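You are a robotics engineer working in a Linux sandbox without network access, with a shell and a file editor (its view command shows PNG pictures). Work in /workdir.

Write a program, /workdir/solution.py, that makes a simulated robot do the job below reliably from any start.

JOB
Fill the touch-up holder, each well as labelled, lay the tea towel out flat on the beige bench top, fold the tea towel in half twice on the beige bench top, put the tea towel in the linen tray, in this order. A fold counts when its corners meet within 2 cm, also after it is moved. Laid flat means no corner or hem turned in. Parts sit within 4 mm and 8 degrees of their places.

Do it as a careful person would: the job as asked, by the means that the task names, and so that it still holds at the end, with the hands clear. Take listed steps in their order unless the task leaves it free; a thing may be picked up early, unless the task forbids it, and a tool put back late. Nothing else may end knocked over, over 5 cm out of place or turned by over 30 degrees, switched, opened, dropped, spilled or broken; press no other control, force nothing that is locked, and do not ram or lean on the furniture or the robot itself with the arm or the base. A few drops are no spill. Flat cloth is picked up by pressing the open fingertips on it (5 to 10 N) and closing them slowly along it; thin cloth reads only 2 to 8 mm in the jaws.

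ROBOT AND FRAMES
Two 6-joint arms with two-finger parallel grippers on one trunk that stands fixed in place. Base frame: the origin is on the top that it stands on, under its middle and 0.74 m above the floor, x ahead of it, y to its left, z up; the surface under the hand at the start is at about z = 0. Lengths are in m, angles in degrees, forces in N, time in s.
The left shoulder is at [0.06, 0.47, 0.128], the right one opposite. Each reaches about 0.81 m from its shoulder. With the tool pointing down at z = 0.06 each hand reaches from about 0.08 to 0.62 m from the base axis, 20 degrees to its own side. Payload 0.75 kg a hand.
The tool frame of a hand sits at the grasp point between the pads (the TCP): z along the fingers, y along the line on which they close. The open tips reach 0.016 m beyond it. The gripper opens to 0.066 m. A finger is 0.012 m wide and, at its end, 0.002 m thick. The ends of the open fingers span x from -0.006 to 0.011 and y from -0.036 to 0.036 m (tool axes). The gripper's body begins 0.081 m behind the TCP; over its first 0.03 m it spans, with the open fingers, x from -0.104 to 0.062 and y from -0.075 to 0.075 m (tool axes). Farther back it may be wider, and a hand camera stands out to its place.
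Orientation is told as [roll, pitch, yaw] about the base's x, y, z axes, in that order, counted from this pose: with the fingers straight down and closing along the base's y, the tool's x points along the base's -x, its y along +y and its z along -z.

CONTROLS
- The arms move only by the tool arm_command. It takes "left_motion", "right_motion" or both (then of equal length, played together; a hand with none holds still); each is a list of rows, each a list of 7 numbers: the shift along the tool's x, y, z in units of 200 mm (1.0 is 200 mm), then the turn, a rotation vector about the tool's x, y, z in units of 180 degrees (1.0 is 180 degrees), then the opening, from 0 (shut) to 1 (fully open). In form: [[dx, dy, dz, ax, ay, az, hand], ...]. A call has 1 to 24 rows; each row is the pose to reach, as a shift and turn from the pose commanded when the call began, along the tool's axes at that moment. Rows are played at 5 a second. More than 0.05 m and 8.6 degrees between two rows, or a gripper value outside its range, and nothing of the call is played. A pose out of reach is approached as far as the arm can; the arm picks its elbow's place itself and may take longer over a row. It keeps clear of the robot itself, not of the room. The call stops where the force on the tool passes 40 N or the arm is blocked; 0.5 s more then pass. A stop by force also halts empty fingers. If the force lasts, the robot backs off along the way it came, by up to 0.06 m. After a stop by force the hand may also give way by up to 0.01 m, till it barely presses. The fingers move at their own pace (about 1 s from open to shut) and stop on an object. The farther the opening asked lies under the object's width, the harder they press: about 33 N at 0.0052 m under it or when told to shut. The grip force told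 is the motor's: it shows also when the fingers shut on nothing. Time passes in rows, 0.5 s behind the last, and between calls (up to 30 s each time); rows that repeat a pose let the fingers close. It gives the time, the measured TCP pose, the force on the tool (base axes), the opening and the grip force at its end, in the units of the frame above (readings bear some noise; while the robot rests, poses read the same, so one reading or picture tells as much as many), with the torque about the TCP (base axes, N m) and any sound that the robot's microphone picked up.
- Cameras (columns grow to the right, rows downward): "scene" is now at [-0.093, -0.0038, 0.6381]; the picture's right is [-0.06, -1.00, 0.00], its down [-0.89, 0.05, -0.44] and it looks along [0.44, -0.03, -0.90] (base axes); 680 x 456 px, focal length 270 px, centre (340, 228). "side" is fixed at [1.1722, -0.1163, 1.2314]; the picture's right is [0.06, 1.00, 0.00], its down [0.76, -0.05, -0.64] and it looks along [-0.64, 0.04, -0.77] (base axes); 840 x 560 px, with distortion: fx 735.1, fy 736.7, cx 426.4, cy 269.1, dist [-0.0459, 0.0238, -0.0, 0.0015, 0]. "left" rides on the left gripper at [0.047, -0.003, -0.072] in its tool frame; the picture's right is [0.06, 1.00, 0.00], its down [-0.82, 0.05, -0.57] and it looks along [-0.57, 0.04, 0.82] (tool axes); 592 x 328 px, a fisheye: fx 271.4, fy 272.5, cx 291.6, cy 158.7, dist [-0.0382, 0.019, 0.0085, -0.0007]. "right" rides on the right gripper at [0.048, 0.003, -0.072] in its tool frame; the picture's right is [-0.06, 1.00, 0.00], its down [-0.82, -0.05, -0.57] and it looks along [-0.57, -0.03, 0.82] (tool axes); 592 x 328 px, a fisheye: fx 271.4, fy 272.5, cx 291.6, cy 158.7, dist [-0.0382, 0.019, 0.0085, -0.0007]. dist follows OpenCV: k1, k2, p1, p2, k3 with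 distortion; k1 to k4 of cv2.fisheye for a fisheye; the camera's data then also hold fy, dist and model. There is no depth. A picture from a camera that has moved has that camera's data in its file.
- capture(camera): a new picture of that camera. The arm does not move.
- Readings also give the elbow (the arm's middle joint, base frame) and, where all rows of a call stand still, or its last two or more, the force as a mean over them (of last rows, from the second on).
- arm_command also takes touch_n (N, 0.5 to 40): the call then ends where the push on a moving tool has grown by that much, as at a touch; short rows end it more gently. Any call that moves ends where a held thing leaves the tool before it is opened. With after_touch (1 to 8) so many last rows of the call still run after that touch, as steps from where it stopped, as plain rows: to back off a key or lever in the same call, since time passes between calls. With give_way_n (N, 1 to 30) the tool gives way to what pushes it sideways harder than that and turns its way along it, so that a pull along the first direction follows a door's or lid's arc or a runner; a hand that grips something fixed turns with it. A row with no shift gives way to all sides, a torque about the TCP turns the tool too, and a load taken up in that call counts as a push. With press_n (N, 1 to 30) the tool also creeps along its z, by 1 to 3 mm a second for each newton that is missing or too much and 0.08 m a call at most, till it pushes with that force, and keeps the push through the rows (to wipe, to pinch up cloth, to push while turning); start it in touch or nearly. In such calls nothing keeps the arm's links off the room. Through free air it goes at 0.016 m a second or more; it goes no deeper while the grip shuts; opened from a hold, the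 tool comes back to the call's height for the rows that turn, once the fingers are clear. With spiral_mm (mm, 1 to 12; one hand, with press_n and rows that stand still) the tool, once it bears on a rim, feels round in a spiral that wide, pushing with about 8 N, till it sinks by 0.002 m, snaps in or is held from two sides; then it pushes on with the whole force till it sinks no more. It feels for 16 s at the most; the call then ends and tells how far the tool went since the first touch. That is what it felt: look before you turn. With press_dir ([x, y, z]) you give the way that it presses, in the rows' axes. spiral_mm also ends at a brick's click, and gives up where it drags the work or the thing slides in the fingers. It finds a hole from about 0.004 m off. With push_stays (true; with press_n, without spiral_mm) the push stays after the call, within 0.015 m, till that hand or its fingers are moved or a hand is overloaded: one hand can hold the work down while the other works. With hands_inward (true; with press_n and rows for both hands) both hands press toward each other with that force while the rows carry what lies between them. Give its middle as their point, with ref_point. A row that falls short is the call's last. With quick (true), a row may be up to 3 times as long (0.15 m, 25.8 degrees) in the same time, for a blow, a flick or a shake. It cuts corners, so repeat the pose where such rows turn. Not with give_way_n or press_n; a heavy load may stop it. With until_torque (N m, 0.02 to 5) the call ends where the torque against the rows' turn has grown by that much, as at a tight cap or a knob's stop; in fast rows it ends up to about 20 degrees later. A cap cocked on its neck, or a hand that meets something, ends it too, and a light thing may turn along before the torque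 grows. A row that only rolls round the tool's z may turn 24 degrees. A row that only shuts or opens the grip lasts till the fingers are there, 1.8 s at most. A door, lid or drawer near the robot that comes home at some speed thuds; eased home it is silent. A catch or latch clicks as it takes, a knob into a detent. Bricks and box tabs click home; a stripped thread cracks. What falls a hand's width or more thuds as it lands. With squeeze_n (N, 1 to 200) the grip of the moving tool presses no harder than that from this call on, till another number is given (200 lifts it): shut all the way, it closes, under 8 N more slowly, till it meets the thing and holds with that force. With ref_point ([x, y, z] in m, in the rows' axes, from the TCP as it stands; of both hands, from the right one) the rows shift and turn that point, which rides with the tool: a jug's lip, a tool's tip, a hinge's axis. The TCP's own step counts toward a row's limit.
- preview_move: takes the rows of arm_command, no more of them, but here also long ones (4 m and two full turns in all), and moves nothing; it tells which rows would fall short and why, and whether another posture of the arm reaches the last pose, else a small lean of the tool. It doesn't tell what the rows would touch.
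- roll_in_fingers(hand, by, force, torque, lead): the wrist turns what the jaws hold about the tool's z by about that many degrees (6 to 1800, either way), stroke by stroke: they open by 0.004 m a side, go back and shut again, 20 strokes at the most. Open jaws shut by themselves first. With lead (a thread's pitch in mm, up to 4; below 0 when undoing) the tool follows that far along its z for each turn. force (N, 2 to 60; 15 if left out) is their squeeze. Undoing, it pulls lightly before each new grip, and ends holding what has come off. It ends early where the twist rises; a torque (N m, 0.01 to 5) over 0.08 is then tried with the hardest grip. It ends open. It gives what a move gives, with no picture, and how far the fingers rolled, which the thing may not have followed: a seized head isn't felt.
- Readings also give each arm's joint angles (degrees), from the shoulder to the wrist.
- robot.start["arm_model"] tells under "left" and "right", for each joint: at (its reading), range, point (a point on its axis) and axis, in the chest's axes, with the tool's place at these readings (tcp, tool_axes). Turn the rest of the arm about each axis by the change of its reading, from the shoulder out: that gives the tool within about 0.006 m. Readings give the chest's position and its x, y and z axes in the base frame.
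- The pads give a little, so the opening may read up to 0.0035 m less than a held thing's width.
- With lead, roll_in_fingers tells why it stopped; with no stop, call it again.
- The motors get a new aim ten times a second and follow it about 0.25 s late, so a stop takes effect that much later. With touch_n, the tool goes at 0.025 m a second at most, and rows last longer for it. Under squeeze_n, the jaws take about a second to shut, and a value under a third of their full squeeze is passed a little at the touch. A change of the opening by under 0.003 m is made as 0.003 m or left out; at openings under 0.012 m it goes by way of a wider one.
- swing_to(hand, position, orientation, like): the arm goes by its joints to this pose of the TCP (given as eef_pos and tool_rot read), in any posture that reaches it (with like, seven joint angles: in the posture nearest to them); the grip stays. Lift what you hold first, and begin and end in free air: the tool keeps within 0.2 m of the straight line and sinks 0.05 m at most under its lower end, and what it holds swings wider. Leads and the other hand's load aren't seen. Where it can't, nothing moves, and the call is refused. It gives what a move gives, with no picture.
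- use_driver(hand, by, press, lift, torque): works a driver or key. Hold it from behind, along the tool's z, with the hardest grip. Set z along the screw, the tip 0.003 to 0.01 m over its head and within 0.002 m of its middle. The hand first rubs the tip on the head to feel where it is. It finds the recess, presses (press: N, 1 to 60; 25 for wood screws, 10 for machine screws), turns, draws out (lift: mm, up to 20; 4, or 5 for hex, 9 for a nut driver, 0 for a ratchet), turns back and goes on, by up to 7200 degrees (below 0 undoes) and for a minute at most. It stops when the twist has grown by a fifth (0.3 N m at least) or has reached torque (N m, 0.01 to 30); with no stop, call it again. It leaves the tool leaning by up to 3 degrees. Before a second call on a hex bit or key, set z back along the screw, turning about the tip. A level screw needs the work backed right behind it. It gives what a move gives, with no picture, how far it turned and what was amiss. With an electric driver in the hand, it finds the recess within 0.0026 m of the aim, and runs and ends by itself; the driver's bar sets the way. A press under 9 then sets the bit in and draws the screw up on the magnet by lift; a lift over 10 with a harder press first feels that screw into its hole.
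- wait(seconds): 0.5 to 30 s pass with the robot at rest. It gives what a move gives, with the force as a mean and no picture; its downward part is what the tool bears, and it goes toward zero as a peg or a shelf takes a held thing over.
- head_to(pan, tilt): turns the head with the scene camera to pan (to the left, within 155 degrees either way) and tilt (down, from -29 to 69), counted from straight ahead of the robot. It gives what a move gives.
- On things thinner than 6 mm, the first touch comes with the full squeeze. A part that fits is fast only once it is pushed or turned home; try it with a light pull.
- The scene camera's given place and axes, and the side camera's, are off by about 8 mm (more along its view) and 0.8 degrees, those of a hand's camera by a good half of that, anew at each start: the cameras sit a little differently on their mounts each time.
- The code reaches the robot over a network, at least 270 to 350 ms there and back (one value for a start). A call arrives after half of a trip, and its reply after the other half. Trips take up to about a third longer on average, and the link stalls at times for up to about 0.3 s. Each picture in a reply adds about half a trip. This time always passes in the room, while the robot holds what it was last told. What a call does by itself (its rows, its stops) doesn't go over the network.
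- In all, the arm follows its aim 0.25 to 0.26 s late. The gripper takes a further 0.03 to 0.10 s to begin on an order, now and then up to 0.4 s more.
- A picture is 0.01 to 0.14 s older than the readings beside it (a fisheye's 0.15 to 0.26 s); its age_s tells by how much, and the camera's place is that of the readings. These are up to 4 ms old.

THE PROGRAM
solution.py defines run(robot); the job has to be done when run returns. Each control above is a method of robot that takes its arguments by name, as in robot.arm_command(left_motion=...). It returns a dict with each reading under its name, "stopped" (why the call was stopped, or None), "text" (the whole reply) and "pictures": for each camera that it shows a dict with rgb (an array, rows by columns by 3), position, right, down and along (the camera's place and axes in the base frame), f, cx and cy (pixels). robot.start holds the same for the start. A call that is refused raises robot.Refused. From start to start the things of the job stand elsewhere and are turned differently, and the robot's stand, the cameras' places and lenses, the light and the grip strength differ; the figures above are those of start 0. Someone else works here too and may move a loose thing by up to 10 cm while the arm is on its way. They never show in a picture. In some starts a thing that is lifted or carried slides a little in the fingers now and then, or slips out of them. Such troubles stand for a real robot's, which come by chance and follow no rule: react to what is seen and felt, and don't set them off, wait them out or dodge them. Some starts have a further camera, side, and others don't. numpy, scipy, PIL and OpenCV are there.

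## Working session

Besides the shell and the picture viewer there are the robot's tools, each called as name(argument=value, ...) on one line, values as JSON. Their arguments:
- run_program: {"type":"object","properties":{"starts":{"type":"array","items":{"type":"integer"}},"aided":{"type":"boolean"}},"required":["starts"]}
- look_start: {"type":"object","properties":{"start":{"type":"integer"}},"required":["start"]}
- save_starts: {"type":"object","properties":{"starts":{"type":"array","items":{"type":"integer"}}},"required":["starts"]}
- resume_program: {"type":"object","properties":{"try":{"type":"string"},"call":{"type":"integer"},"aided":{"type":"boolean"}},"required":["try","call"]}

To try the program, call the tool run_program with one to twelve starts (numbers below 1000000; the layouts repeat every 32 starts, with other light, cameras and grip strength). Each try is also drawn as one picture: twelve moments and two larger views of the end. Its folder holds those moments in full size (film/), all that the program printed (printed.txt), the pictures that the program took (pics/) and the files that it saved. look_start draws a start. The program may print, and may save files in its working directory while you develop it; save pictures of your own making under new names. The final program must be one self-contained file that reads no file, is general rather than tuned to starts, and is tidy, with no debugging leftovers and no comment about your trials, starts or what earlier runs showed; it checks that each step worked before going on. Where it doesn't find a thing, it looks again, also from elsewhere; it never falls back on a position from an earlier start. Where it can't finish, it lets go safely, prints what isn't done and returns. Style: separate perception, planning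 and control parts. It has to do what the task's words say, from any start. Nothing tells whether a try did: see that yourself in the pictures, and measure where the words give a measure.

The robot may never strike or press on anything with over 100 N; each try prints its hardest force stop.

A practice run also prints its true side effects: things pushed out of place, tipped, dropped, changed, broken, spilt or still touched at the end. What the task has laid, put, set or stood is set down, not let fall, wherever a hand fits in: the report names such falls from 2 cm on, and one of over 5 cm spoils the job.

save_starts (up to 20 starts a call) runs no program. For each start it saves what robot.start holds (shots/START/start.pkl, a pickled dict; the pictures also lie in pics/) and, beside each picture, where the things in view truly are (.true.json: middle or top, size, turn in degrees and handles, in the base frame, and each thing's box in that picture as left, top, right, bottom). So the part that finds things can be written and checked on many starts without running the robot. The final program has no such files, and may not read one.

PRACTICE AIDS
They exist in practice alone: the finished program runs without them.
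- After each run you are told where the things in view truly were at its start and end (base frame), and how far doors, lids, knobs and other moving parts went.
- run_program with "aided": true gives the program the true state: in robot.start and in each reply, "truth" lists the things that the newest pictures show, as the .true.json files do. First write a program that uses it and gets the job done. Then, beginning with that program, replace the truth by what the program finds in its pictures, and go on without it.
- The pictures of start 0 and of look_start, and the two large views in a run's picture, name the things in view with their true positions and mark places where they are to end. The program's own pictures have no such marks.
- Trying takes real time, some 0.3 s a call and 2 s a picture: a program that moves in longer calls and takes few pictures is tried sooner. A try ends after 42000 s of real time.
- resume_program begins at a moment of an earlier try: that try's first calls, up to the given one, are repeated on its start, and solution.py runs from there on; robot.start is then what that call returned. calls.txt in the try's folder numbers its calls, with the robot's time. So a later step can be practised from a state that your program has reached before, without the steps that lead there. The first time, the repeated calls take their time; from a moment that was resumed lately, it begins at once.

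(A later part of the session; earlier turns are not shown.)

run_program(starts=[35,42,44,45,46,47,48,49,50,51,57,60], aided=true)

```text
start 35: the program ran to its end; ended at 1101 s after 599 calls; force stops 0; side effects: none; picture: runs/089_start35/film.png
truly, at the start (base frame, m): cleaner bottle middle [0.02, 0.119, 0.053], turned 103.0 degrees; swab tube middle [0.246, 0.178, 0.043], turned -152.0 degrees; cavity paint pot middle [0.138, 0.194, 0.03], turned 89.0 degrees; primer pot middle [0.128, 0.012, 0.03], turned 33.0 degrees; thinner bottle middle [0.15, 0.367, 0.04], turned -27.0 degrees; polish jar middle [0.267, 0.046, 0.028], turned 110.0 degrees; grease pot middle [0.061, 0.225, 0.028], turned 131.0 degrees; brush tube middle [0.097, 0.32, 0.043], turned -17.0 degrees; sanding paste pot middle [0.368, 0.142, 0.028], turned -160.0 degrees; tea towel middle [0.422, -0.061, 0.026], its own corners [[0.414, -0.081, 0.001], [0.311, -0.14, 0.027], [0.391, 0.006, 0.001], [0.54, -0.034, 0.001]], 20% lying open; beige bench top top [0.21, -0.07, 0.0], turned 90.0 degrees; tray top [0.36, -0.465, 0.004], turned 90.0 degrees; touch-up holder middle [0.425, 0.27, 0.016], turned 90.0 degrees
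truly, at the end (base frame, m): cleaner bottle middle [0.359, 0.21, 0.059], turned 108.0 degrees; swab tube middle [0.359, 0.269, 0.049], turned -128.0 degrees; cavity paint pot middle [0.361, 0.329, 0.036], turned 139.0 degrees; primer pot middle [0.42, 0.209, 0.036], turned 78.0 degrees; thinner bottle middle [0.421, 0.27, 0.046], turned 22.0 degrees; polish jar middle [0.421, 0.328, 0.034], turned 152.0 degrees; grease pot middle [0.483, 0.207, 0.034], turned -172.0 degrees; brush tube middle [0.484, 0.269, 0.049], turned 32.0 degrees; sanding paste pot middle [0.483, 0.328, 0.034], turned -133.0 degrees; tea towel middle [0.356, -0.461, 0.008], its own corners [[0.462, -0.392, 0.009], [0.459, -0.395, 0.011], [0.451, -0.392, 0.005], [0.457, -0.394, 0.007]], 26% lying open; beige bench top top [0.21, -0.07, 0.0], turned 90.0 degrees; tray top [0.36, -0.465, 0.004], turned 90.0 degrees; linen tray middle [0.36, -0.465, 0.015], turned 90.0 degrees; touch-up holder middle [0.427, 0.269, 0.016], turned 90.0 degrees; steel parts dish middle [0.07, 0.76, 0.191], turned 90.0 degrees
Done: the holder is filled, and the towel lies folded twice in the tray.

start 42: the program ran to its end; ended at 1168 s after 620 calls; force stops 0; side effects: none; picture: runs/089_start42/film.png
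truly, at the start (base frame, m): cleaner bottle middle [0.313, 0.227, 0.053], turned 70.0 degrees; swab tube middle [0.367, 0.119, 0.043], turned 129.0 degrees; cavity paint pot middle [0.275, 0.372, 0.03], turned 27.0 degrees; primer pot middle [0.265, 0.078, 0.03], turned -104.0 degrees; thinner bottle middle [0.168, 0.205, 0.04], turned -105.0 degrees; polish jar middle [0.095, 0.173, 0.028], turned 10.0 degrees; grease pot middle [0.292, 0.158, 0.028], turned 115.0 degrees; brush tube middle [0.246, 0.245, 0.043], turned 54.0 degrees; sanding paste pot middle [0.127, 0.322, 0.028], turned 132.0 degrees; tea towel middle [0.447, -0.029, 0.022], its own corners [[0.426, -0.07, 0.001], [0.315, -0.083, 0.014], [0.471, 0.035, 0.001], [0.556, -0.083, 0.002]], 24% lying open; beige bench top top [0.26, -0.07, 0.0], turned 90.0 degrees; tray top [0.41, -0.465, 0.004], turned 90.0 degrees; touch-up holder middle [0.475, 0.27, 0.016], turned 90.0 degrees
truly, at the end (base frame, m): cleaner bottle middle [0.408, 0.211, 0.059], turned 67.0 degrees; swab tube middle [0.408, 0.27, 0.049], turned 148.0 degrees; cavity paint pot middle [0.408, 0.33, 0.036], turned 31.0 degrees; primer pot middle [0.471, 0.21, 0.036], turned -73.0 degrees; thinner bottle middle [0.469, 0.27, 0.046], turned -82.0 degrees; polish jar middle [0.471, 0.329, 0.034], turned 85.0 degrees; grease pot middle [0.532, 0.211, 0.034], turned 150.0 degrees; brush tube middle [0.531, 0.269, 0.049], turned 81.0 degrees; sanding paste pot middle [0.531, 0.329, 0.034], turned -178.0 degrees; tea towel middle [0.264, -0.052, 0.005], its own corners [[0.429, 0.061, 0.002], [0.159, 0.177, 0.001], [0.4, -0.159, 0.001], [0.187, -0.292, 0.018]], 59% lying open; beige bench top top [0.26, -0.07, 0.0], turned 90.0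 degrees; tray top [0.41, -0.465, 0.004], turned 90.0 degrees; linen tray middle [0.41, -0.465, 0.015], turned 90.0 degrees; steel parts dish middle [0.12, 0.76, 0.191], turned 90.0 degrees; touch-up holder middle [0.475, 0.27, 0.016], turned 90.0 degrees
truly, parts that move: top tool unit drawer slides from 0 (shut) to 475 (open) mm: 0 at the start, 0 to 0 on the way, 0 at the end
Stopped, as cap. Not done: laying the towel flat and folding it, folding the towel again, putting the towel in the tray.

start 44: the program ran to its end; ended at 1216 s after 676 calls; force stops 0; side effects: none; picture: runs/089_start44/film.png
truly, at the start (base frame, m): cleaner bottle middle [0.278, 0.198, 0.053], turned -26.0 degrees; swab tube middle [0.205, 0.117, 0.043], turned 102.0 degrees; cavity paint pot middle [0.044, 0.172, 0.03], turned -34.0 degrees; primer pot middle [0.297, 0.279, 0.03], turned 123.0 degrees; thinner bottle middle [0.292, 0.006, 0.04], turned -109.0 degrees; polish jar middle [0.073, 0.346, 0.028], turned -13.0 degrees; grease pot middle [0.097, 0.27, 0.028], turned -107.0 degrees; brush tube middle [0.221, 0.386, 0.043], turned 89.0 degrees; sanding paste pot middle [0.201, 0.464, 0.028], turned 146.0 degrees; tea towel middle [0.449, -0.078, 0.023], its own corners [[0.446, -0.103, 0.001], [0.33, -0.124, 0.013], [0.488, -0.009, 0.001], [0.555, -0.148, 0.001]], 23% lying open; beige bench top top [0.26, -0.07, 0.0], turned 90.0 degrees; tray top [0.41, -0.465, 0.004], turned 90.0 degrees; linen tray middle [0.41, -0.465, 0.015], turned 90.0 degrees; touch-up holder middle [0.475, 0.27, 0.016], turned 90.0 degrees
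truly, at the end (base frame, m): cleaner bottle middle [0.41, 0.211, 0.059], turned -22.0 degrees; swab tube middle [0.408, 0.27, 0.049], turned 139.0 degrees; cavity paint pot middle [0.408, 0.329, 0.036], turned 36.0 degrees; primer pot middle [0.47, 0.209, 0.036], turned 150.0 degrees; thinner bottle middle [0.469, 0.27, 0.046], turned -92.0 degrees; polish jar middle [0.471, 0.331, 0.034], turned 111.0 degrees; grease pot middle [0.53, 0.21, 0.034], turned -57.0 degrees; brush tube middle [0.53, 0.27, 0.049], turned 94.0 degrees; sanding paste pot middle [0.531, 0.329, 0.034], turned 123.0 degrees; tea towel middle [0.396, -0.466, 0.008], its own corners [[0.498, -0.4, 0.009], [0.503, -0.404, 0.008], [0.498, -0.399, 0.007], [0.493, -0.4, 0.005]], 26% lying open; beige bench top top [0.26, -0.07, 0.0], turned 90.0 degrees; tray top [0.41, -0.465, 0.004], turned 90.0 degrees; linen tray middle [0.41, -0.465, 0.015], turned 90.0 degrees; steel parts dish middle [0.12, 0.76, 0.191], turned 90.0 degrees; touch-up holder middle [0.475, 0.27, 0.016], turned 90.0 degrees
Done: the holder is filled, and the towel lies folded twice in the tray.

start 45: the program ran to its end; ended at 1214 s after 663 calls; force stops 0; side effects: none; picture: runs/089_start45/film.png
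truly, at the start (base frame, m): cleaner bottle middle [0.221, 0.163, 0.053], turned -88.0 degrees; swab tube middle [0.229, 0.391, 0.043], turned -85.0 degrees; cavity paint pot middle [0.124, 0.12, 0.03], turned -155.0 degrees; primer pot middle [0.228, 0.45, 0.03], turned -167.0 degrees; thinner bottle middle [0.308, 0.02, 0.04], turned 108.0 degrees; polish jar middle [0.307, 0.238, 0.028], turned -14.0 degrees; grease pot middle [0.134, 0.244, 0.028], turned 35.0 degrees; brush tube middle [0.204, 0.093, 0.043], turned 20.0 degrees; sanding paste pot middle [0.16, 0.323, 0.028], turned -24.0 degrees; tea towel middle [0.357, -0.1, 0.024], its own corners [[0.321, -0.14, 0.001], [0.281, -0.224, 0.026], [0.338, -0.034, 0.001], [0.476, -0.069, 0.001]], 22% lying open; beige bench top top [0.26, -0.07, 0.0], turned 90.0 degrees; tray top [0.41, -0.465, 0.004], turned 90.0 degrees; touch-up holder middle [0.475, 0.27, 0.016], turned 90.0 degrees; linen tray middle [0.41, -0.465, 0.015], turned 90.0 degrees
truly, at the end (base frame, m): cleaner bottle middle [0.408, 0.211, 0.059], turned -73.0 degrees; swab tube middle [0.408, 0.271, 0.049], turned -89.0 degrees; cavity paint pot middle [0.409, 0.33, 0.036], turned -108.0 degrees; primer pot middle [0.47, 0.21, 0.036], turned 128.0 degrees; thinner bottle middle [0.469, 0.27, 0.046], turned 123.0 degrees; polish jar middle [0.469, 0.33, 0.034], turned 12.0 degrees; grease pot middle [0.53, 0.211, 0.034], turned 78.0 degrees; brush tube middle [0.532, 0.269, 0.049], turned 65.0 degrees; sanding paste pot middle [0.531, 0.33, 0.034], turned 16.0 degrees; tea towel middle [0.263, -0.06, 0.005], its own corners [[0.444, -0.162, 0.003], [0.182, -0.297, 0.004], [0.377, 0.07, 0.001], [0.169, 0.174, 0.001]], 60% lying open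; beige bench top top [0.26, -0.07, 0.0], turned 90.0 degrees; tray top [0.41, -0.465, 0.004], turned 90.0 degrees; linen tray middle [0.41, -0.465, 0.015], turned 90.0 degrees; steel parts dish middle [0.12, 0.76, 0.191], turned 90.0 degrees; touch-up holder middle [0.475, 0.27, 0.016], turned 90.0 degrees
Stopped, as cap. Not done: laying the towel flat and folding it, folding the towel again, putting the towel in the tray.

start 46: the program ran to its end; ended at 1079 s after 588 calls; force stops 0; side effects: none; picture: runs/089_start46/film.png
truly, at the start (base frame, m): cleaner bottle middle [0.32, 0.397, 0.053], turned 34.0 degrees; swab tube middle [0.301, 0.153, 0.043], turned 113.0 degrees; cavity paint pot middle [0.035, 0.22, 0.03], turned 54.0 degrees; primer pot middle [0.203, 0.04, 0.03], turned 97.0 degrees; thinner bottle middle [0.16, 0.133, 0.04], turned -152.0 degrees; polish jar middle [0.123, 0.319, 0.028], turned 144.0 degrees; grease pot middle [0.307, 0.489, 0.028], turned 134.0 degrees; brush tube middle [0.282, 0.062, 0.043], turned 179.0 degrees; sanding paste pot middle [0.221, 0.253, 0.028], turned 63.0 degrees; tea towel middle [0.368, -0.026, 0.021], its own corners [[0.369, -0.072, 0.01], [0.291, -0.146, 0.012], [0.357, 0.051, 0.001], [0.501, -0.021, 0.013]], 27% lying open; beige bench top top [0.26, -0.02, 0.0], turned 90.0 degrees; tray top [0.41, -0.415, 0.004], turned 90.0 degrees; touch-up holder middle [0.475, 0.32, 0.016], turned 90.0 degrees; linen tray middle [0.41, -0.415, 0.015], turned 90.0 degrees
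truly, at the end (base frame, m): cleaner bottle middle [0.408, 0.261, 0.059], turned 8.0 degrees; swab tube middle [0.408, 0.321, 0.049], turned 144.0 degrees; cavity paint pot middle [0.408, 0.38, 0.036], turned 136.0 degrees; primer pot middle [0.469, 0.261, 0.036], turned -178.0 degrees; thinner bottle middle [0.471, 0.319, 0.046], turned -128.0 degrees; polish jar middle [0.469, 0.381, 0.034], turned -150.0 degrees; grease pot middle [0.532, 0.26, 0.034], turned 105.0 degrees; brush tube middle [0.532, 0.32, 0.049], turned -136.0 degrees; sanding paste pot middle [0.53, 0.381, 0.034], turned 108.0 degrees; tea towel middle [0.289, 0.003, 0.001], its own corners [[0.158, -0.202, 0.001], [0.416, -0.222, 0.004], [0.443, 0.205, 0.001], [0.168, 0.22, 0.001]], 97% lying open; beige bench top top [0.26, -0.02, 0.0], turned 90.0 degrees; tray top [0.41, -0.415, 0.004], turned 90.0 degrees; linen tray middle [0.41, -0.415, 0.015], turned 90.0 degrees; touch-up holder middle [0.475, 0.32, 0.016], turned 90.0 degrees; steel parts dish middle [0.12, 0.81, 0.191], turned 90.0 degrees
Stopped, as cap. Not done: laying the towel flat and folding it, folding the towel again, putting the towel in the tray.

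start 47: the program ran to its end; ended at 1467 s after 793 calls; force stops 0; side effects: none; picture: runs/089_start47/film.png
truly, at the start (base frame, m): cleaner bottle middle [0.177, -0.02, 0.053], turned -34.0 degrees; swab tube middle [0.328, 0.278, 0.043], turned 60.0 degrees; cavity paint pot middle [0.12, 0.24, 0.03], turned -26.0 degrees; primer pot middle [0.262, 0.058, 0.03], turned 150.0 degrees; thinner bottle middle [0.252, 0.294, 0.04], turned -163.0 degrees; polish jar middle [0.378, 0.136, 0.028], turned -122.0 degrees; grease pot middle [0.183, 0.323, 0.028], turned 57.0 degrees; brush tube middle [0.206, 0.142, 0.043], turned -165.0 degrees; sanding paste pot middle [0.077, 0.326, 0.028], turned 110.0 degrees; tea towel middle [0.358, -0.075, 0.023], its own corners [[0.304, -0.086, 0.001], [0.235, -0.115, 0.011], [0.438, -0.016, 0.001], [0.452, -0.162, 0.004]], 22% lying open; beige bench top top [0.26, -0.07, 0.0], turned 90.0 degrees; tray top [0.41, -0.465, 0.004], turned 90.0 degrees; touch-up holder middle [0.475, 0.27, 0.016], turned 90.0 degrees
truly, at the end (base frame, m): cleaner bottle middle [0.41, 0.21, 0.059], turned -5.0 degrees; swab tube middle [0.41, 0.269, 0.049], turned 68.0 degrees; cavity paint pot middle [0.408, 0.329, 0.036], turned 31.0 degrees; primer pot middle [0.47, 0.209, 0.036], turned -179.0 degrees; thinner bottle middle [0.469, 0.269, 0.046], turned -178.0 degrees; polish jar middle [0.471, 0.329, 0.034], turned -99.0 degrees; grease pot middle [0.53, 0.21, 0.034], turned 37.0 degrees; brush tube middle [0.53, 0.27, 0.049], turned -123.0 degrees; sanding paste pot middle [0.531, 0.33, 0.034], turned 175.0 degrees; tea towel middle [0.282, -0.08, 0.006], its own corners [[0.162, -0.306, 0.012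], [0.425, -0.185, 0.008], [0.168, 0.14, 0.011], [0.427, 0.014, 0.001]], 55% lying open; beige bench top top [0.26, -0.07, 0.0], turned 90.0 degrees; tray top [0.41, -0.465, 0.004], turned 90.0 degrees; linen tray middle [0.41, -0.465, 0.015], turned 90.0 degrees; touch-up holder middle [0.475, 0.27, 0.016], turned 90.0 degrees
Stopped, as cap. Not done: laying the towel flat and folding it, folding the towel again, putting the towel in the tray.

start 48: the program ran to its end; ended at 1054 s after 631 calls; force stops 0; side effects: tk towel on the floor; picture: runs/089_start48/film.png
truly, at the start (base frame, m): cleaner bottle middle [0.344, 0.44, 0.053], turned 117.0 degrees; swab tube middle [0.265, 0.04, 0.043], turned -12.0 degrees; cavity paint pot middle [0.149, 0.348, 0.03], turned -6.0 degrees; primer pot middle [0.185, 0.229, 0.03], turned 127.0 degrees; thinner bottle middle [0.205, 0.469, 0.04], turned 161.0 degrees; polish jar middle [0.214, 0.318, 0.028], turned -35.0 degrees; grease pot middle [0.26, 0.184, 0.028], turned 104.0 degrees; brush tube middle [0.172, 0.006, 0.043], turned 59.0 degrees; sanding paste pot middle [0.071, 0.165, 0.028], turned -166.0 degrees; tea towel middle [0.388, -0.097, 0.021], its own corners [[0.392, -0.128, 0.001], [0.312, -0.217, 0.013], [0.381, -0.04, 0.001], [0.508, -0.074, 0.02]], 26% lying open; beige bench top top [0.26, -0.07, 0.0], turned 90.0 degrees; tray top [0.41, -0.465, 0.004], turned 90.0 degrees; touch-up holder middle [0.475, 0.27, 0.016], turned 90.0 degrees
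truly, at the end (base frame, m): cleaner bottle middle [0.408, 0.21, 0.059], turned 78.0 degrees; swab tube middle [0.408, 0.271, 0.049], turned 26.0 degrees; cavity paint pot middle [0.408, 0.329, 0.036], turned 26.0 degrees; primer pot middle [0.469, 0.211, 0.036], turned 158.0 degrees; thinner bottle middle [0.469, 0.27, 0.046], turned 118.0 degrees; polish jar middle [0.471, 0.329, 0.034], turned -10.0 degrees; grease pot middle [0.531, 0.21, 0.034], turned 131.0 degrees; brush tube middle [0.531, 0.269, 0.049], turned 112.0 degrees; sanding paste pot middle [0.531, 0.331, 0.034], turned -96.0 degrees; tea towel middle [0.651, -0.283, -0.728], its own corners [[0.807, -0.232, -0.733], [0.706, -0.471, -0.739], [0.564, -0.345, -0.735], [0.574, -0.135, -0.732]], 40% lying open; beige bench top top [0.26, -0.07, 0.0], turned 90.0 degrees; tray top [0.41, -0.465, 0.004], turned 90.0 degrees; linen tray middle [0.41, -0.465, 0.015], turned 90.0 degrees; steel parts dish middle [0.12, 0.76, 0.191], turned 90.0 degrees; touch-up holder middle [0.475, 0.27, 0.016], turned 90.0 degrees
truly, parts that move: top tool unit drawer slides from 0 (shut) to 475 (open) mm: 0 at the start, 0 to 0 on the way, 0 at the end
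Stopped, as cap. Not done: laying the towel flat and folding it, folding the towel again, putting the towel in the tray.

start 49: the program ran to its end; ended at 1162 s after 641 calls; force stops 0; side effects: none; picture: runs/089_start49/film.png
truly, at the start (base frame, m): cleaner bottle middle [0.279, 0.28, 0.053], turned 122.0 degrees; swab tube middle [0.359, 0.435, 0.043], turned -115.0 degrees; cavity paint pot middle [0.155, 0.207, 0.03], turned 72.0 degrees; primer pot middle [0.083, 0.323, 0.03], turned -66.0 degrees; thinner bottle middle [0.187, 0.356, 0.04], turned 29.0 degrees; polish jar middle [0.312, 0.191, 0.028], turned 120.0 degrees; grease pot middle [0.261, 0.039, 0.028], turned 12.0 degrees; brush tube middle [0.12, 0.124, 0.043], turned 70.0 degrees; sanding paste pot middle [0.205, 0.123, 0.028], turned 137.0 degrees; tea towel middle [0.367, -0.067, 0.024], its own corners [[0.343, -0.116, 0.001], [0.236, -0.132, 0.009], [0.383, -0.001, 0.001], [0.49, -0.125, 0.002]], 25% lying open; beige bench top top [0.26, -0.07, 0.0], turned 90.0 degrees; tray top [0.41, -0.465, 0.004], turned 90.0 degrees; touch-up holder middle [0.475, 0.27, 0.016], turned 90.0 degrees; linen tray middle [0.41, -0.465, 0.015], turned 90.0 degrees
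truly, at the end (base frame, m): cleaner bottle middle [0.408, 0.21, 0.059], turned 117.0 degrees; swab tube middle [0.408, 0.271, 0.049], turned -138.0 degrees; cavity paint pot middle [0.407, 0.33, 0.036], turned 122.0 degrees; primer pot middle [0.469, 0.211, 0.036], turned -15.0 degrees; thinner bottle middle [0.469, 0.27, 0.046], turned 28.0 degrees; polish jar middle [0.469, 0.329, 0.034], turned 149.0 degrees; grease pot middle [0.531, 0.211, 0.034], turned 50.0 degrees; brush tube middle [0.53, 0.271, 0.049], turned 127.0 degrees; sanding paste pot middle [0.531, 0.33, 0.034], turned 177.0 degrees; tea towel middle [0.261, -0.071, 0.008], its own corners [[0.183, -0.316, 0.006], [0.404, -0.206, 0.001], [0.144, 0.098, 0.003], [0.381, 0.056, 0.009]], 52% lying open; beige bench top top [0.26, -0.07, 0.0], turned 90.0 degrees; tray top [0.41, -0.465, 0.004], turned 90.0 degrees; linen tray middle [0.41, -0.465, 0.015], turned 90.0 degrees; touch-up holder middle [0.475, 0.27, 0.016], turned 90.0 degrees; steel parts dish middle [0.12, 0.76, 0.191], turned 90.0 degrees
Stopped, as cap. Not done: laying the towel flat and folding it, folding the towel again, putting the towel in the tray.

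start 50: the program ran to its end; ended at 1057 s after 648 calls; force stops 0; side effects: tk towel on the floor; picture: runs/089_start50/film.png
truly, at the start (base frame, m): cleaner bottle middle [0.428, 0.373, 0.053], turned 170.0 degrees; swab tube middle [0.322, 0.067, 0.043], turned 44.0 degrees; cavity paint pot middle [0.287, 0.193, 0.03], turned -174.0 degrees; primer pot middle [0.249, 0.277, 0.03], turned 84.0 degrees; thinner bottle middle [0.18, 0.378, 0.04], turned 47.0 degrees; polish jar middle [0.131, 0.014, 0.028], turned 37.0 degrees; grease pot middle [0.22, -0.019, 0.028], turned -155.0 degrees; brush tube middle [0.09, 0.089, 0.043], turned 175.0 degrees; sanding paste pot middle [0.247, 0.422, 0.028], turned -154.0 degrees; tea towel middle [0.348, -0.139, 0.023], its own corners [[0.327, -0.181, 0.001], [0.214, -0.19, 0.013], [0.417, -0.078, 0.03], [0.458, -0.226, 0.002]], 25% lying open; beige bench top top [0.21, -0.12, 0.0], turned 90.0 degrees; tray top [0.36, -0.515, 0.004], turned 90.0 degrees; touch-up holder middle [0.425, 0.22, 0.016], turned 90.0 degrees
truly, at the end (base frame, m): cleaner bottle middle [0.359, 0.161, 0.059], turned 143.0 degrees; swab tube middle [0.359, 0.22, 0.049], turned 61.0 degrees; cavity paint pot middle [0.358, 0.279, 0.036], turned -156.0 degrees; primer pot middle [0.42, 0.159, 0.036], turned 88.0 degrees; thinner bottle middle [0.42, 0.221, 0.046], turned 39.0 degrees; polish jar middle [0.419, 0.279, 0.034], turned 90.0 degrees; grease pot middle [0.481, 0.16, 0.034], turned -120.0 degrees; brush tube middle [0.484, 0.222, 0.049], turned -128.0 degrees; sanding paste pot middle [0.482, 0.28, 0.034], turned -168.0 degrees; tea towel middle [0.564, 0.392, -0.724], its own corners [[0.588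, 0.514, -0.724], [0.546, 0.283, -0.731], [0.463, 0.288, -0.739], [0.594, 0.519, -0.732]], 21% lying open; beige bench top top [0.21, -0.12, 0.0], turned 90.0 degrees; tray top [0.36, -0.515, 0.004], turned 90.0 degrees; linen tray middle [0.36, -0.515, 0.015], turned 90.0 degrees; steel parts dish middle [0.07, 0.71, 0.191], turned 90.0 degrees; touch-up holder middle [0.425, 0.22, 0.016], turned 90.0 degrees
Stopped, as cap. Not done: laying the towel flat and folding it, folding the towel again, putting the towel in the tray.

start 51: the program ran to its end; ended at 1298 s after 695 calls; force stops 0; side effects: none; picture: runs/089_start51/film.png
truly, at the start (base frame, m): cleaner bottle middle [0.223, 0.004, 0.053], turned -77.0 degrees; swab tube middle [0.147, 0.217, 0.043], turned -149.0 degrees; cavity paint pot middle [0.199, 0.312, 0.03], turned 56.0 degrees; primer pot middle [0.089, 0.237, 0.03], turned -137.0 degrees; thinner bottle middle [0.07, 0.105, 0.04], turned 56.0 degrees; polish jar middle [0.247, 0.088, 0.028], turned -155.0 degrees; grease pot middle [0.067, 0.299, 0.028], turned -73.0 degrees; brush tube middle [0.225, 0.39, 0.043], turned 4.0 degrees; sanding paste pot middle [0.23, 0.212, 0.028], turned -112.0 degrees; tea towel middle [0.373, -0.113, 0.021], its own corners [[0.365, -0.158, 0.001], [0.271, -0.212, 0.015], [0.366, -0.038, 0.001], [0.47, -0.125, 0.003]], 24% lying open; beige bench top top [0.21, -0.12, 0.0], turned 90.0 degrees; tray top [0.36, -0.515, 0.004], turned 90.0 degrees; touch-up holder middle [0.425, 0.22, 0.016], turned 90.0 degrees
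truly, at the end (base frame, m): cleaner bottle middle [0.36, 0.161, 0.059], turned -53.0 degrees; swab tube middle [0.36, 0.22, 0.049], turned -119.0 degrees; cavity paint pot middle [0.36, 0.279, 0.036], turned 82.0 degrees; primer pot middle [0.422, 0.158, 0.036], turned -124.0 degrees; thinner bottle middle [0.421, 0.219, 0.046], turned 101.0 degrees; polish jar middle [0.423, 0.278, 0.034], turned -120.0 degrees; grease pot middle [0.481, 0.159, 0.034], turned -23.0 degrees; brush tube middle [0.481, 0.219, 0.049], turned 0.0 degrees; sanding paste pot middle [0.483, 0.278, 0.034], turned -80.0 degrees; tea towel middle [0.216, -0.1, 0.005], its own corners [[0.354, -0.241, 0.002], [0.162, -0.343, 0.018], [0.349, 0.025, 0.001], [0.176, 0.06, 0.017]], 55% lying open; beige bench top top [0.21, -0.12, 0.0], turned 90.0 degrees; tray top [0.36, -0.515, 0.004], turned 90.0 degrees; linen tray middle [0.36, -0.515, 0.015], turned 90.0 degrees; steel parts dish middle [0.07, 0.71, 0.191], turned 90.0 degrees; touch-up holder middle [0.426, 0.219, 0.016], turned 90.0 degrees
Stopped, as cap. Not done: laying the towel flat and folding it, folding the towel again, putting the towel in the tray.

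start 57: the program ran to its end; ended at 1163 s after 615 calls; force stops 0; side effects: none; picture: runs/089_start57/film.png
truly, at the start (base frame, m): cleaner bottle middle [0.229, 0.003, 0.053], turned -155.0 degrees; swab tube middle [0.187, 0.341, 0.043], turned 61.0 degrees; cavity paint pot middle [0.213, 0.203, 0.03], turned -113.0 degrees; primer pot middle [0.072, 0.094, 0.03], turned 124.0 degrees; thinner bottle middle [0.241, 0.087, 0.04], turned 11.0 degrees; polish jar middle [0.106, 0.016, 0.028], turned 103.0 degrees; grease pot middle [0.089, 0.256, 0.028], turned 150.0 degrees; brush tube middle [0.074, 0.32, 0.043], turned -172.0 degrees; sanding paste pot middle [0.33, 0.254, 0.028], turned -92.0 degrees; tea towel middle [0.437, -0.105, 0.022], its own corners [[0.431, -0.142, 0.001], [0.332, -0.193, 0.015], [0.477, -0.003, 0.001], [0.537, -0.145, 0.001]], 22% lying open; beige bench top top [0.26, -0.12, 0.0], turned 90.0 degrees; tray top [0.41, -0.515, 0.004], turned 90.0 degrees; touch-up holder middle [0.475, 0.22, 0.016], turned 90.0 degrees; linen tray middle [0.41, -0.515, 0.015], turned 90.0 degrees
truly, at the end (base frame, m): cleaner bottle middle [0.409, 0.161, 0.059], turned -126.0 degrees; swab tube middle [0.409, 0.221, 0.049], turned 73.0 degrees; cavity paint pot middle [0.409, 0.28, 0.036], turned -81.0 degrees; primer pot middle [0.471, 0.159, 0.036], turned 176.0 degrees; thinner bottle middle [0.47, 0.22, 0.046], turned 26.0 degrees; polish jar middle [0.472, 0.279, 0.034], turned 113.0 degrees; grease pot middle [0.532, 0.16, 0.034], turned -140.0 degrees; brush tube middle [0.531, 0.219, 0.049], turned -111.0 degrees; sanding paste pot middle [0.532, 0.278, 0.034], turned -75.0 degrees; tea towel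 middle [0.258, -0.121, 0.008], its own corners [[0.173, -0.348, 0.015], [0.417, -0.225, 0.001], [0.217, 0.135, 0.001], [0.221, -0.144, 0.006]], 47% lying open; beige bench top top [0.26, -0.12, 0.0], turned 90.0 degrees; tray top [0.41, -0.515, 0.004], turned 90.0 degrees; linen tray middle [0.41, -0.515, 0.015], turned 90.0 degrees; touch-up holder middle [0.476, 0.22, 0.016], turned 90.0 degrees
Stopped, as cap. Not done: laying the towel flat and folding it, folding the towel again, putting the towel in the tray.

start 60: the program ran to its end; ended at 1484 s after 814 calls; force stops 0; side effects: none; picture: runs/089_start60/film.png
truly, at the start (base frame, m): cleaner bottle middle [0.207, 0.417, 0.053], turned 142.0 degrees; swab tube middle [0.379, 0.403, 0.043], turned 121.0 degrees; cavity paint pot middle [0.253, 0.129, 0.03], turned -174.0 degrees; primer pot middle [0.28, 0.219, 0.03], turned 154.0 degrees; thinner bottle middle [0.038, 0.202, 0.04], turned -46.0 degrees; polish jar middle [0.174, 0.19, 0.028], turned -169.0 degrees; grease pot middle [0.159, 0.35, 0.028], turned 173.0 degrees; brush tube middle [0.128, 0.304, 0.043], turned 41.0 degrees; sanding paste pot middle [0.105, -0.013, 0.028], turned 137.0 degrees; tea towel middle [0.375, -0.023, 0.021], its own corners [[0.368, -0.063, 0.001], [0.282, -0.117, 0.011], [0.382, 0.035, 0.001], [0.49, -0.058, 0.005]], 25% lying open; beige bench top top [0.21, -0.07, 0.0], turned 90.0 degrees; tray top [0.36, -0.465, 0.004], turned 90.0 degrees; touch-up holder middle [0.425, 0.27, 0.016], turned 90.0 degrees
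truly, at the end (base frame, m): cleaner bottle middle [0.358, 0.21, 0.059], turned 111.0 degrees; swab tube middle [0.359, 0.269, 0.049], turned 99.0 degrees; cavity paint pot middle [0.359, 0.329, 0.036], turned -128.0 degrees; primer pot middle [0.421, 0.209, 0.036], turned 167.0 degrees; thinner bottle middle [0.419, 0.27, 0.046], turned -1.0 degrees; polish jar middle [0.419, 0.33, 0.034], turned -123.0 degrees; grease pot middle [0.481, 0.209, 0.034], turned -169.0 degrees; brush tube middle [0.481, 0.269, 0.049], turned 82.0 degrees; sanding paste pot middle [0.48, 0.329, 0.034], turned 174.0 degrees; tea towel middle [0.326, -0.017, 0.016], its own corners [[0.338, -0.134, 0.001], [0.367, -0.073, 0.002], [0.431, -0.07, 0.001], [0.357, 0.073, 0.03]], 23% lying open; beige bench top top [0.21, -0.07, 0.0], turned 90.0 degrees; tray top [0.36, -0.465, 0.004], turned 90.0 degrees; linen tray middle [0.36, -0.465, 0.015], turned 90.0 degrees; touch-up holder middle [0.425, 0.27, 0.016], turned 90.0 degrees; steel parts dish middle [0.07, 0.76, 0.191], turned 90.0 degrees
Stopped, as cap. Not done: laying the towel flat and folding it, folding the towel again, putting the towel in the tray.
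```

```bash
cd /workdir && python3 dev/tl.py '089*' | cut -c1-220 | head -150
```

```text
089_start35 F@392 
   [241 392] f0 open 0.2: H Er3.2 C.337 C.422 laid 
   [304 534] f0 open 0.56: H1 Tl2.2 Tr4.2 laid 
   [345 612] f0 open 0.79: H-1,1 Tl2.1 Tr2.2 laid 
   [394 710] f0 open 0.91: H1,-1 Tl2.2 Tr2.4 laid 
   [435 791] f0 open 0.96: [12 14 19 17 ][111 117 111 113 ] SHUT [0.0025, 0.0024] 
   [495 888] f1 open 0.52: 
   [514 928] f1 open 0.51: strip 01 4 32 4 03 426 12 422 02 425 13 423 SHUT [0.0042, 0.0067] 
   [565 1030] f2 open 0.26: packet 01 3 32 5 03 5 12 9 02 9 13 5 
   [595 1091] f2 open 0.26: packet 01 5 32 7 03 6 12 10 02 12 13 5 DONE@1101
089_start42 !the cavity paint pot is not where it was { F@398 
   [237 398] f0 open 0.24: H Er13.1 C.439 laid 
   [278 487] f0 open 0.56: H1 Tl2.7 Tr2.9 laid 
   [325 586] f0 open 0.95: [ 7 36 25 6 ][104 107 146 97 ] H-1,1,-1,1 Tl2.4 Tr2.9 laid 
   [375 691] f0 open 0.98: [28 10 10 16 ][103 113 108 96 ] H1,-1,1,-1 Tl2.4 Tr2.6 laid 
   [424 789] f0 open 0.97: [23 13 18 15 ][106 110 114 107 ] SHUT [0.0026, 0.0034] 
   [481 887] f1 open 0.5: 
   [500 929] f1 open 0.51: strip 01 3 32 4 03 417 12 416 02 415 13 417 SHUT [0.0066, 0.0043] 
   [558 1035] f2 open 0.27: packet 01 5 32 27 03 3 12 26 02 29 13 6 REJECT 
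   [562 1045] f0 open 0.27: H El2.6 C.295 C.430 laid
089_start44 F@375 
   [232 375] f0 open 0.23: H Er4.2 C.334 C.419 laid 
   [296 511] f0 open 0.55: H1 Tl2.9 Tr2.2 laid 
   [338 586] f0 open 0.81: H-1,1 Tl0.0 Tl2.6 Tr2.6 laid 
   [394 698] f0 open 0.99: [17 22 6 9 ][102 115 110 88 ] H1,-1,1,-1 Tl2.6 Tr2.6 laid 
   [445 792] f0 open 0.93: [12 51 19 13 ][ 99 111 110 120 ] H-1,1,-1,1 Tl2.2 Tr2.6 laid 
   [500 900] f0 open 1.0: [17 19 13 14 ][109 118 114 119 ] SHUT [0.0026, 0.0026] 
   [561 1002] f1 open 0.51: 
   [580 1042] f1 open 0.51: strip 01 2 32 7 03 420 12 424 02 426 13 418 SHUT [0.0038, 0.0032] 
   [643 1148] f2 open 0.26: packet 01 3 32 23 03 26 12 6 02 4 13 28 
   [672 1207] f2 open 0.26: packet 01 6 32 5 03 6 12 7 02 2 13 11 DONE@1216
089_start45 F@370 
   [229 370] f0 open 0.22: H Er3.9 C.336 C.435 laid 
   [294 497] f0 open 0.57: H1 Tl3.9 Tr2.1 laid 
   [338 588] f0 open 0.86: H-1,1 Tl2.1 Tr2.7 laid 
   [383 680] f0 open 1.0: [23 20 11 15 ][104 116 111 110 ] SHUT [0.0027, 0.0024] !the fold's line was not pinched evenly and 
   [418 742] f0 open 0.96: [23 36 10 12 ][ 94 110 108 112 ] H1,-1,1,1,-1 Tl2.4 Tr2.7 laid 
   [463 837] f0 open 0.98: [14 13 20 19 ][ 98 118 112 108 ] SHUT [0.0024, 0.0027] 
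   [526 941] f1 open 0.51: 
   [545 981] f1 open 0.51: strip 01 2 32 7 03 422 12 426 02 426 13 422 SHUT [0.0024, 0.0036] 
   [603 1087] f2 open 0.3: H Er4.2 C.187 C.426 laid
089_start46 !the polish jar is not where it was {'name' F@367 
   [234 367] f0 open 0.27: H Er6.1 C.358 C.439 laid 
   [291 482] f0 open 0.36: H Er3.2 C.399 miss miss C.425 laid 
   [388 675] f0 open 0.59: H1 Tl2.6 Tr10.9 laid 
   [440 769] f0 open 0.96: [ 8 36 25 10 ][119 117 115 113 ] H-1,1,-1 Tl2.2 Tr2.6 laid 
   [491 878] f0 open 0.97: [22 9 8 21 ][111 110 108 110 ] H1,-1,1,-1 Tl2.6 Tr2.6 laid 
   [537 966] f0 open 0.97: [13 17 21 21 ][115 106 117 103 ] H-1,1,-1,1 Tl2.6 Tr3.8 laid
089_start47 F@371 
   [235 371] f0 open 0.22: H Er12.5 miss C.367 C.376 C.395 laid 
   [335 578] f0 open 0.57: H1 Tl2.3 Tr3.8 laid 
   [376 654] f0 open 0.81: H-1,1 Tl2.3 Tr5.3 laid 
   [422 745] f0 open 0.89: H1,-1 Tl2.7 Tr3.4 laid 
   [470 840] f0 open 0.94: [18 25 43 12 ][ 94 86 122 107 ] H-1,1,-1,1 Tl2.3 Tr3.0 laid 
   [520 943] f0 open 0.96: [19 13 13 56 ][152 103 96 105 ] H1,-1,1,-1,-1 Tl2.7 Tr2.3 laid 
   [574 1049] f0 open 0.98: [19 14 21 12 ][115 109 111 106 ] SHUT [0.003, 0.003] 
   [666 1194] f1 open 0.51: 
   [685 1234] f1 open 0.51: strip 01 7 32 4 03 419 12 416 02 422 13 413 SHUT [0.0027, 0.0034] 
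   [735 1336] f2 open 0.32: H Er1.9 C.204 C.400 laid
089_start48 !the cavity paint pot is not where it was { F@416 
   [257 416] f0 open 0.26: H Er2.3 C.383 C.432 laid 
   [317 535] f0 open 0.6: H1 Tl2.6 Tr5.0 laid 
   [360 616] f0 open 0.83: H-1,1 Tl2.6 Tr2.3 laid 
   [403 699] f0 open 0.91: [ 74 -12 51 12 ][102 124 110 105 ] H1,-1,1,-1 Tl2.3 Tr3.6 laid 
   [451 792] f0 open 0.92: [ 18 -17 23 15 ][104 118 180 113 ] H-1,-1,1 Tl3.0 Tr2.3 !the towel slipped out of the fingers !the towel or the tray was not found !the towel or the tray was not found !the towel or the tray wa
089_start49 F@380 
   [234 380] f0 open 0.25: H Er9.7 C.279 C.437 laid 
   [299 520] f0 open 0.57: H1 Tl3.8 Tr2.2 laid 
   [339 597] f0 open 0.81: H-1,1 Tl1.8 Tr2.7 laid 
   [381 688] f0 open 0.86: H1,-1,-1 Tl2.7 Tr2.8 laid 
   [424 774] f0 open 0.98: [20 10 20 4 ][108 115 108 99 ] SHUT [0.0024, 0.0025] 
   [484 870] f1 open 0.52: 
   [503 910] f1 open 0.5: strip 01 3 32 9 03 415 12 419 02 417 13 418 SHUT [0.0029, 0.0027] 
   [575 1033] f2 open 0.32: H Er2.2 C.236 C.422 laid
089_start50 !the primer pot is not where it was {'name' !the primer pot is not where it was {'name' !the primer pot is not where it was {'name' F@399 
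   [241 399] f0 open 0.25: H Er5.3 C.317 C.438 laid 
   [304 522] f0 open 0.59: H1 Tl4.1 Tr2.0 laid 
   [345 603] f0 open 0.67: H-1,1 Tl2.7 Tr2.0 laid 
   [389 705] f0 open 0.92: H1,-1 Tl2.4 Tr2.6 laid !the towel or the tray was not found !the towel or the tray was not found !the towel or the tray was not found !the towel or the tray was not found !the towel or the tray
089_start51 F@389 
   [237 389] f0 open 0.24: H Er5.3 C.321 C.416 laid 
   [296 510] f0 open 0.59: [-24 33 -31 34 ][146 111 180 180 ] H-1,1,1 Tl3.1 Tr2.8 laid 
   [343 620] f0 open 0.58: H1 Tl3.4 Tr2.8 laid 
   [391 711] f0 open 0.79: H-1,1,1 Tl1.9 Tr2.2 laid 
   [434 802] f0 open 0.99: [24 20 12 15 ][116 91 110 109 ] H1,-1,1,-1 Tl2.8 Tr2.5 laid 
   [483 902] f0 open 0.98: [13 17 23 14 ][115 100 110 101 ] SHUT [0.0031, 0.0031] 
   [543 1004] f1 open 0.51: 
   [562 1044] f1 open 0.5: strip 01 7 32 9 03 410 12 419 02 414 13 415 SHUT [0.0037, 0.0034] 
   [639 1175] f2 open 0.31: H Er2.2 C.176 C.451 laid
089_start57 F@395 
   [239 395] f0 open 0.22: H Er2.9 C.342 C.401 laid 
   [302 528] f0 open 0.54: [29 13 93 44 ][152 107 81 180 ] H-1 Tl2.6 Tr2.4 laid 
   [356 647] f0 open 0.6: H1,1,-1 Tl2.6 Tr2.6 laid 
   [399 737] f0 open 0.98: [ 7 10 24 16 ][ 98 109 109 103 ] SHUT [0.0029, 0.0027] 
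   [477 866] f1 open 0.51: 
   [496 908] f1 open 0.51: strip 01 6 32 7 03 412 12 417 02 415 13 414 SHUT [0.0024, 0.0027] 
   [554 1018] f2 open 0.31: H Er2.6 C.222 C.429 laid
089_start60 F@399 
   [245 399] f0 open 0.25: H Er4.5 C.309 C.440 laid 
   [302 511] f0 open 0.59: H1 Tl3.9 Tr2.2 laid 
   [346 589] f0 open 0.77: [31 11 14 32 ][180 115 115 101 ] H1,1 Tl5.0 Tr2.2 laid 
   [394 680] f0 open 0.88: H-1,1 Tl2.2 Tr2.9 laid 
   [438 767] f0 open 0.99: [21 17 12 9 ][ 99 115 114 108 ] SHUT [0.0025, 0.0027] !the fold's line was not pinched evenly and 
   [470 822] f0 open 0.96: [21 31 14 11 ][104 110 107 106 ] H1,-1,1,-1 Tl2.5 Tr2.5 laid 
   [516 910] f0 open 0.98: [14 21 29 16 ][108 117 109 112 ] H-1,1,-1,1 Tl2.2 Tr2.4 laid 
   [571 1023] f0 open 0.99: [24 12 24 14 ][107 109 106 115 ] SHUT [0.0024, 0.0024] 
   [630 1120] f1 open 0.52: 
   [649 1160] f1 open 0.51: strip 01 4 32 9 03 420 12 425 02 427 13 418 SHUT [0.0027, 0.0032] 
   [700 1255] f2 open 0.31: H Er3.1 C.215 C.318 C.323 C.349 C.322 !no two opposite corners of the towel were 
```

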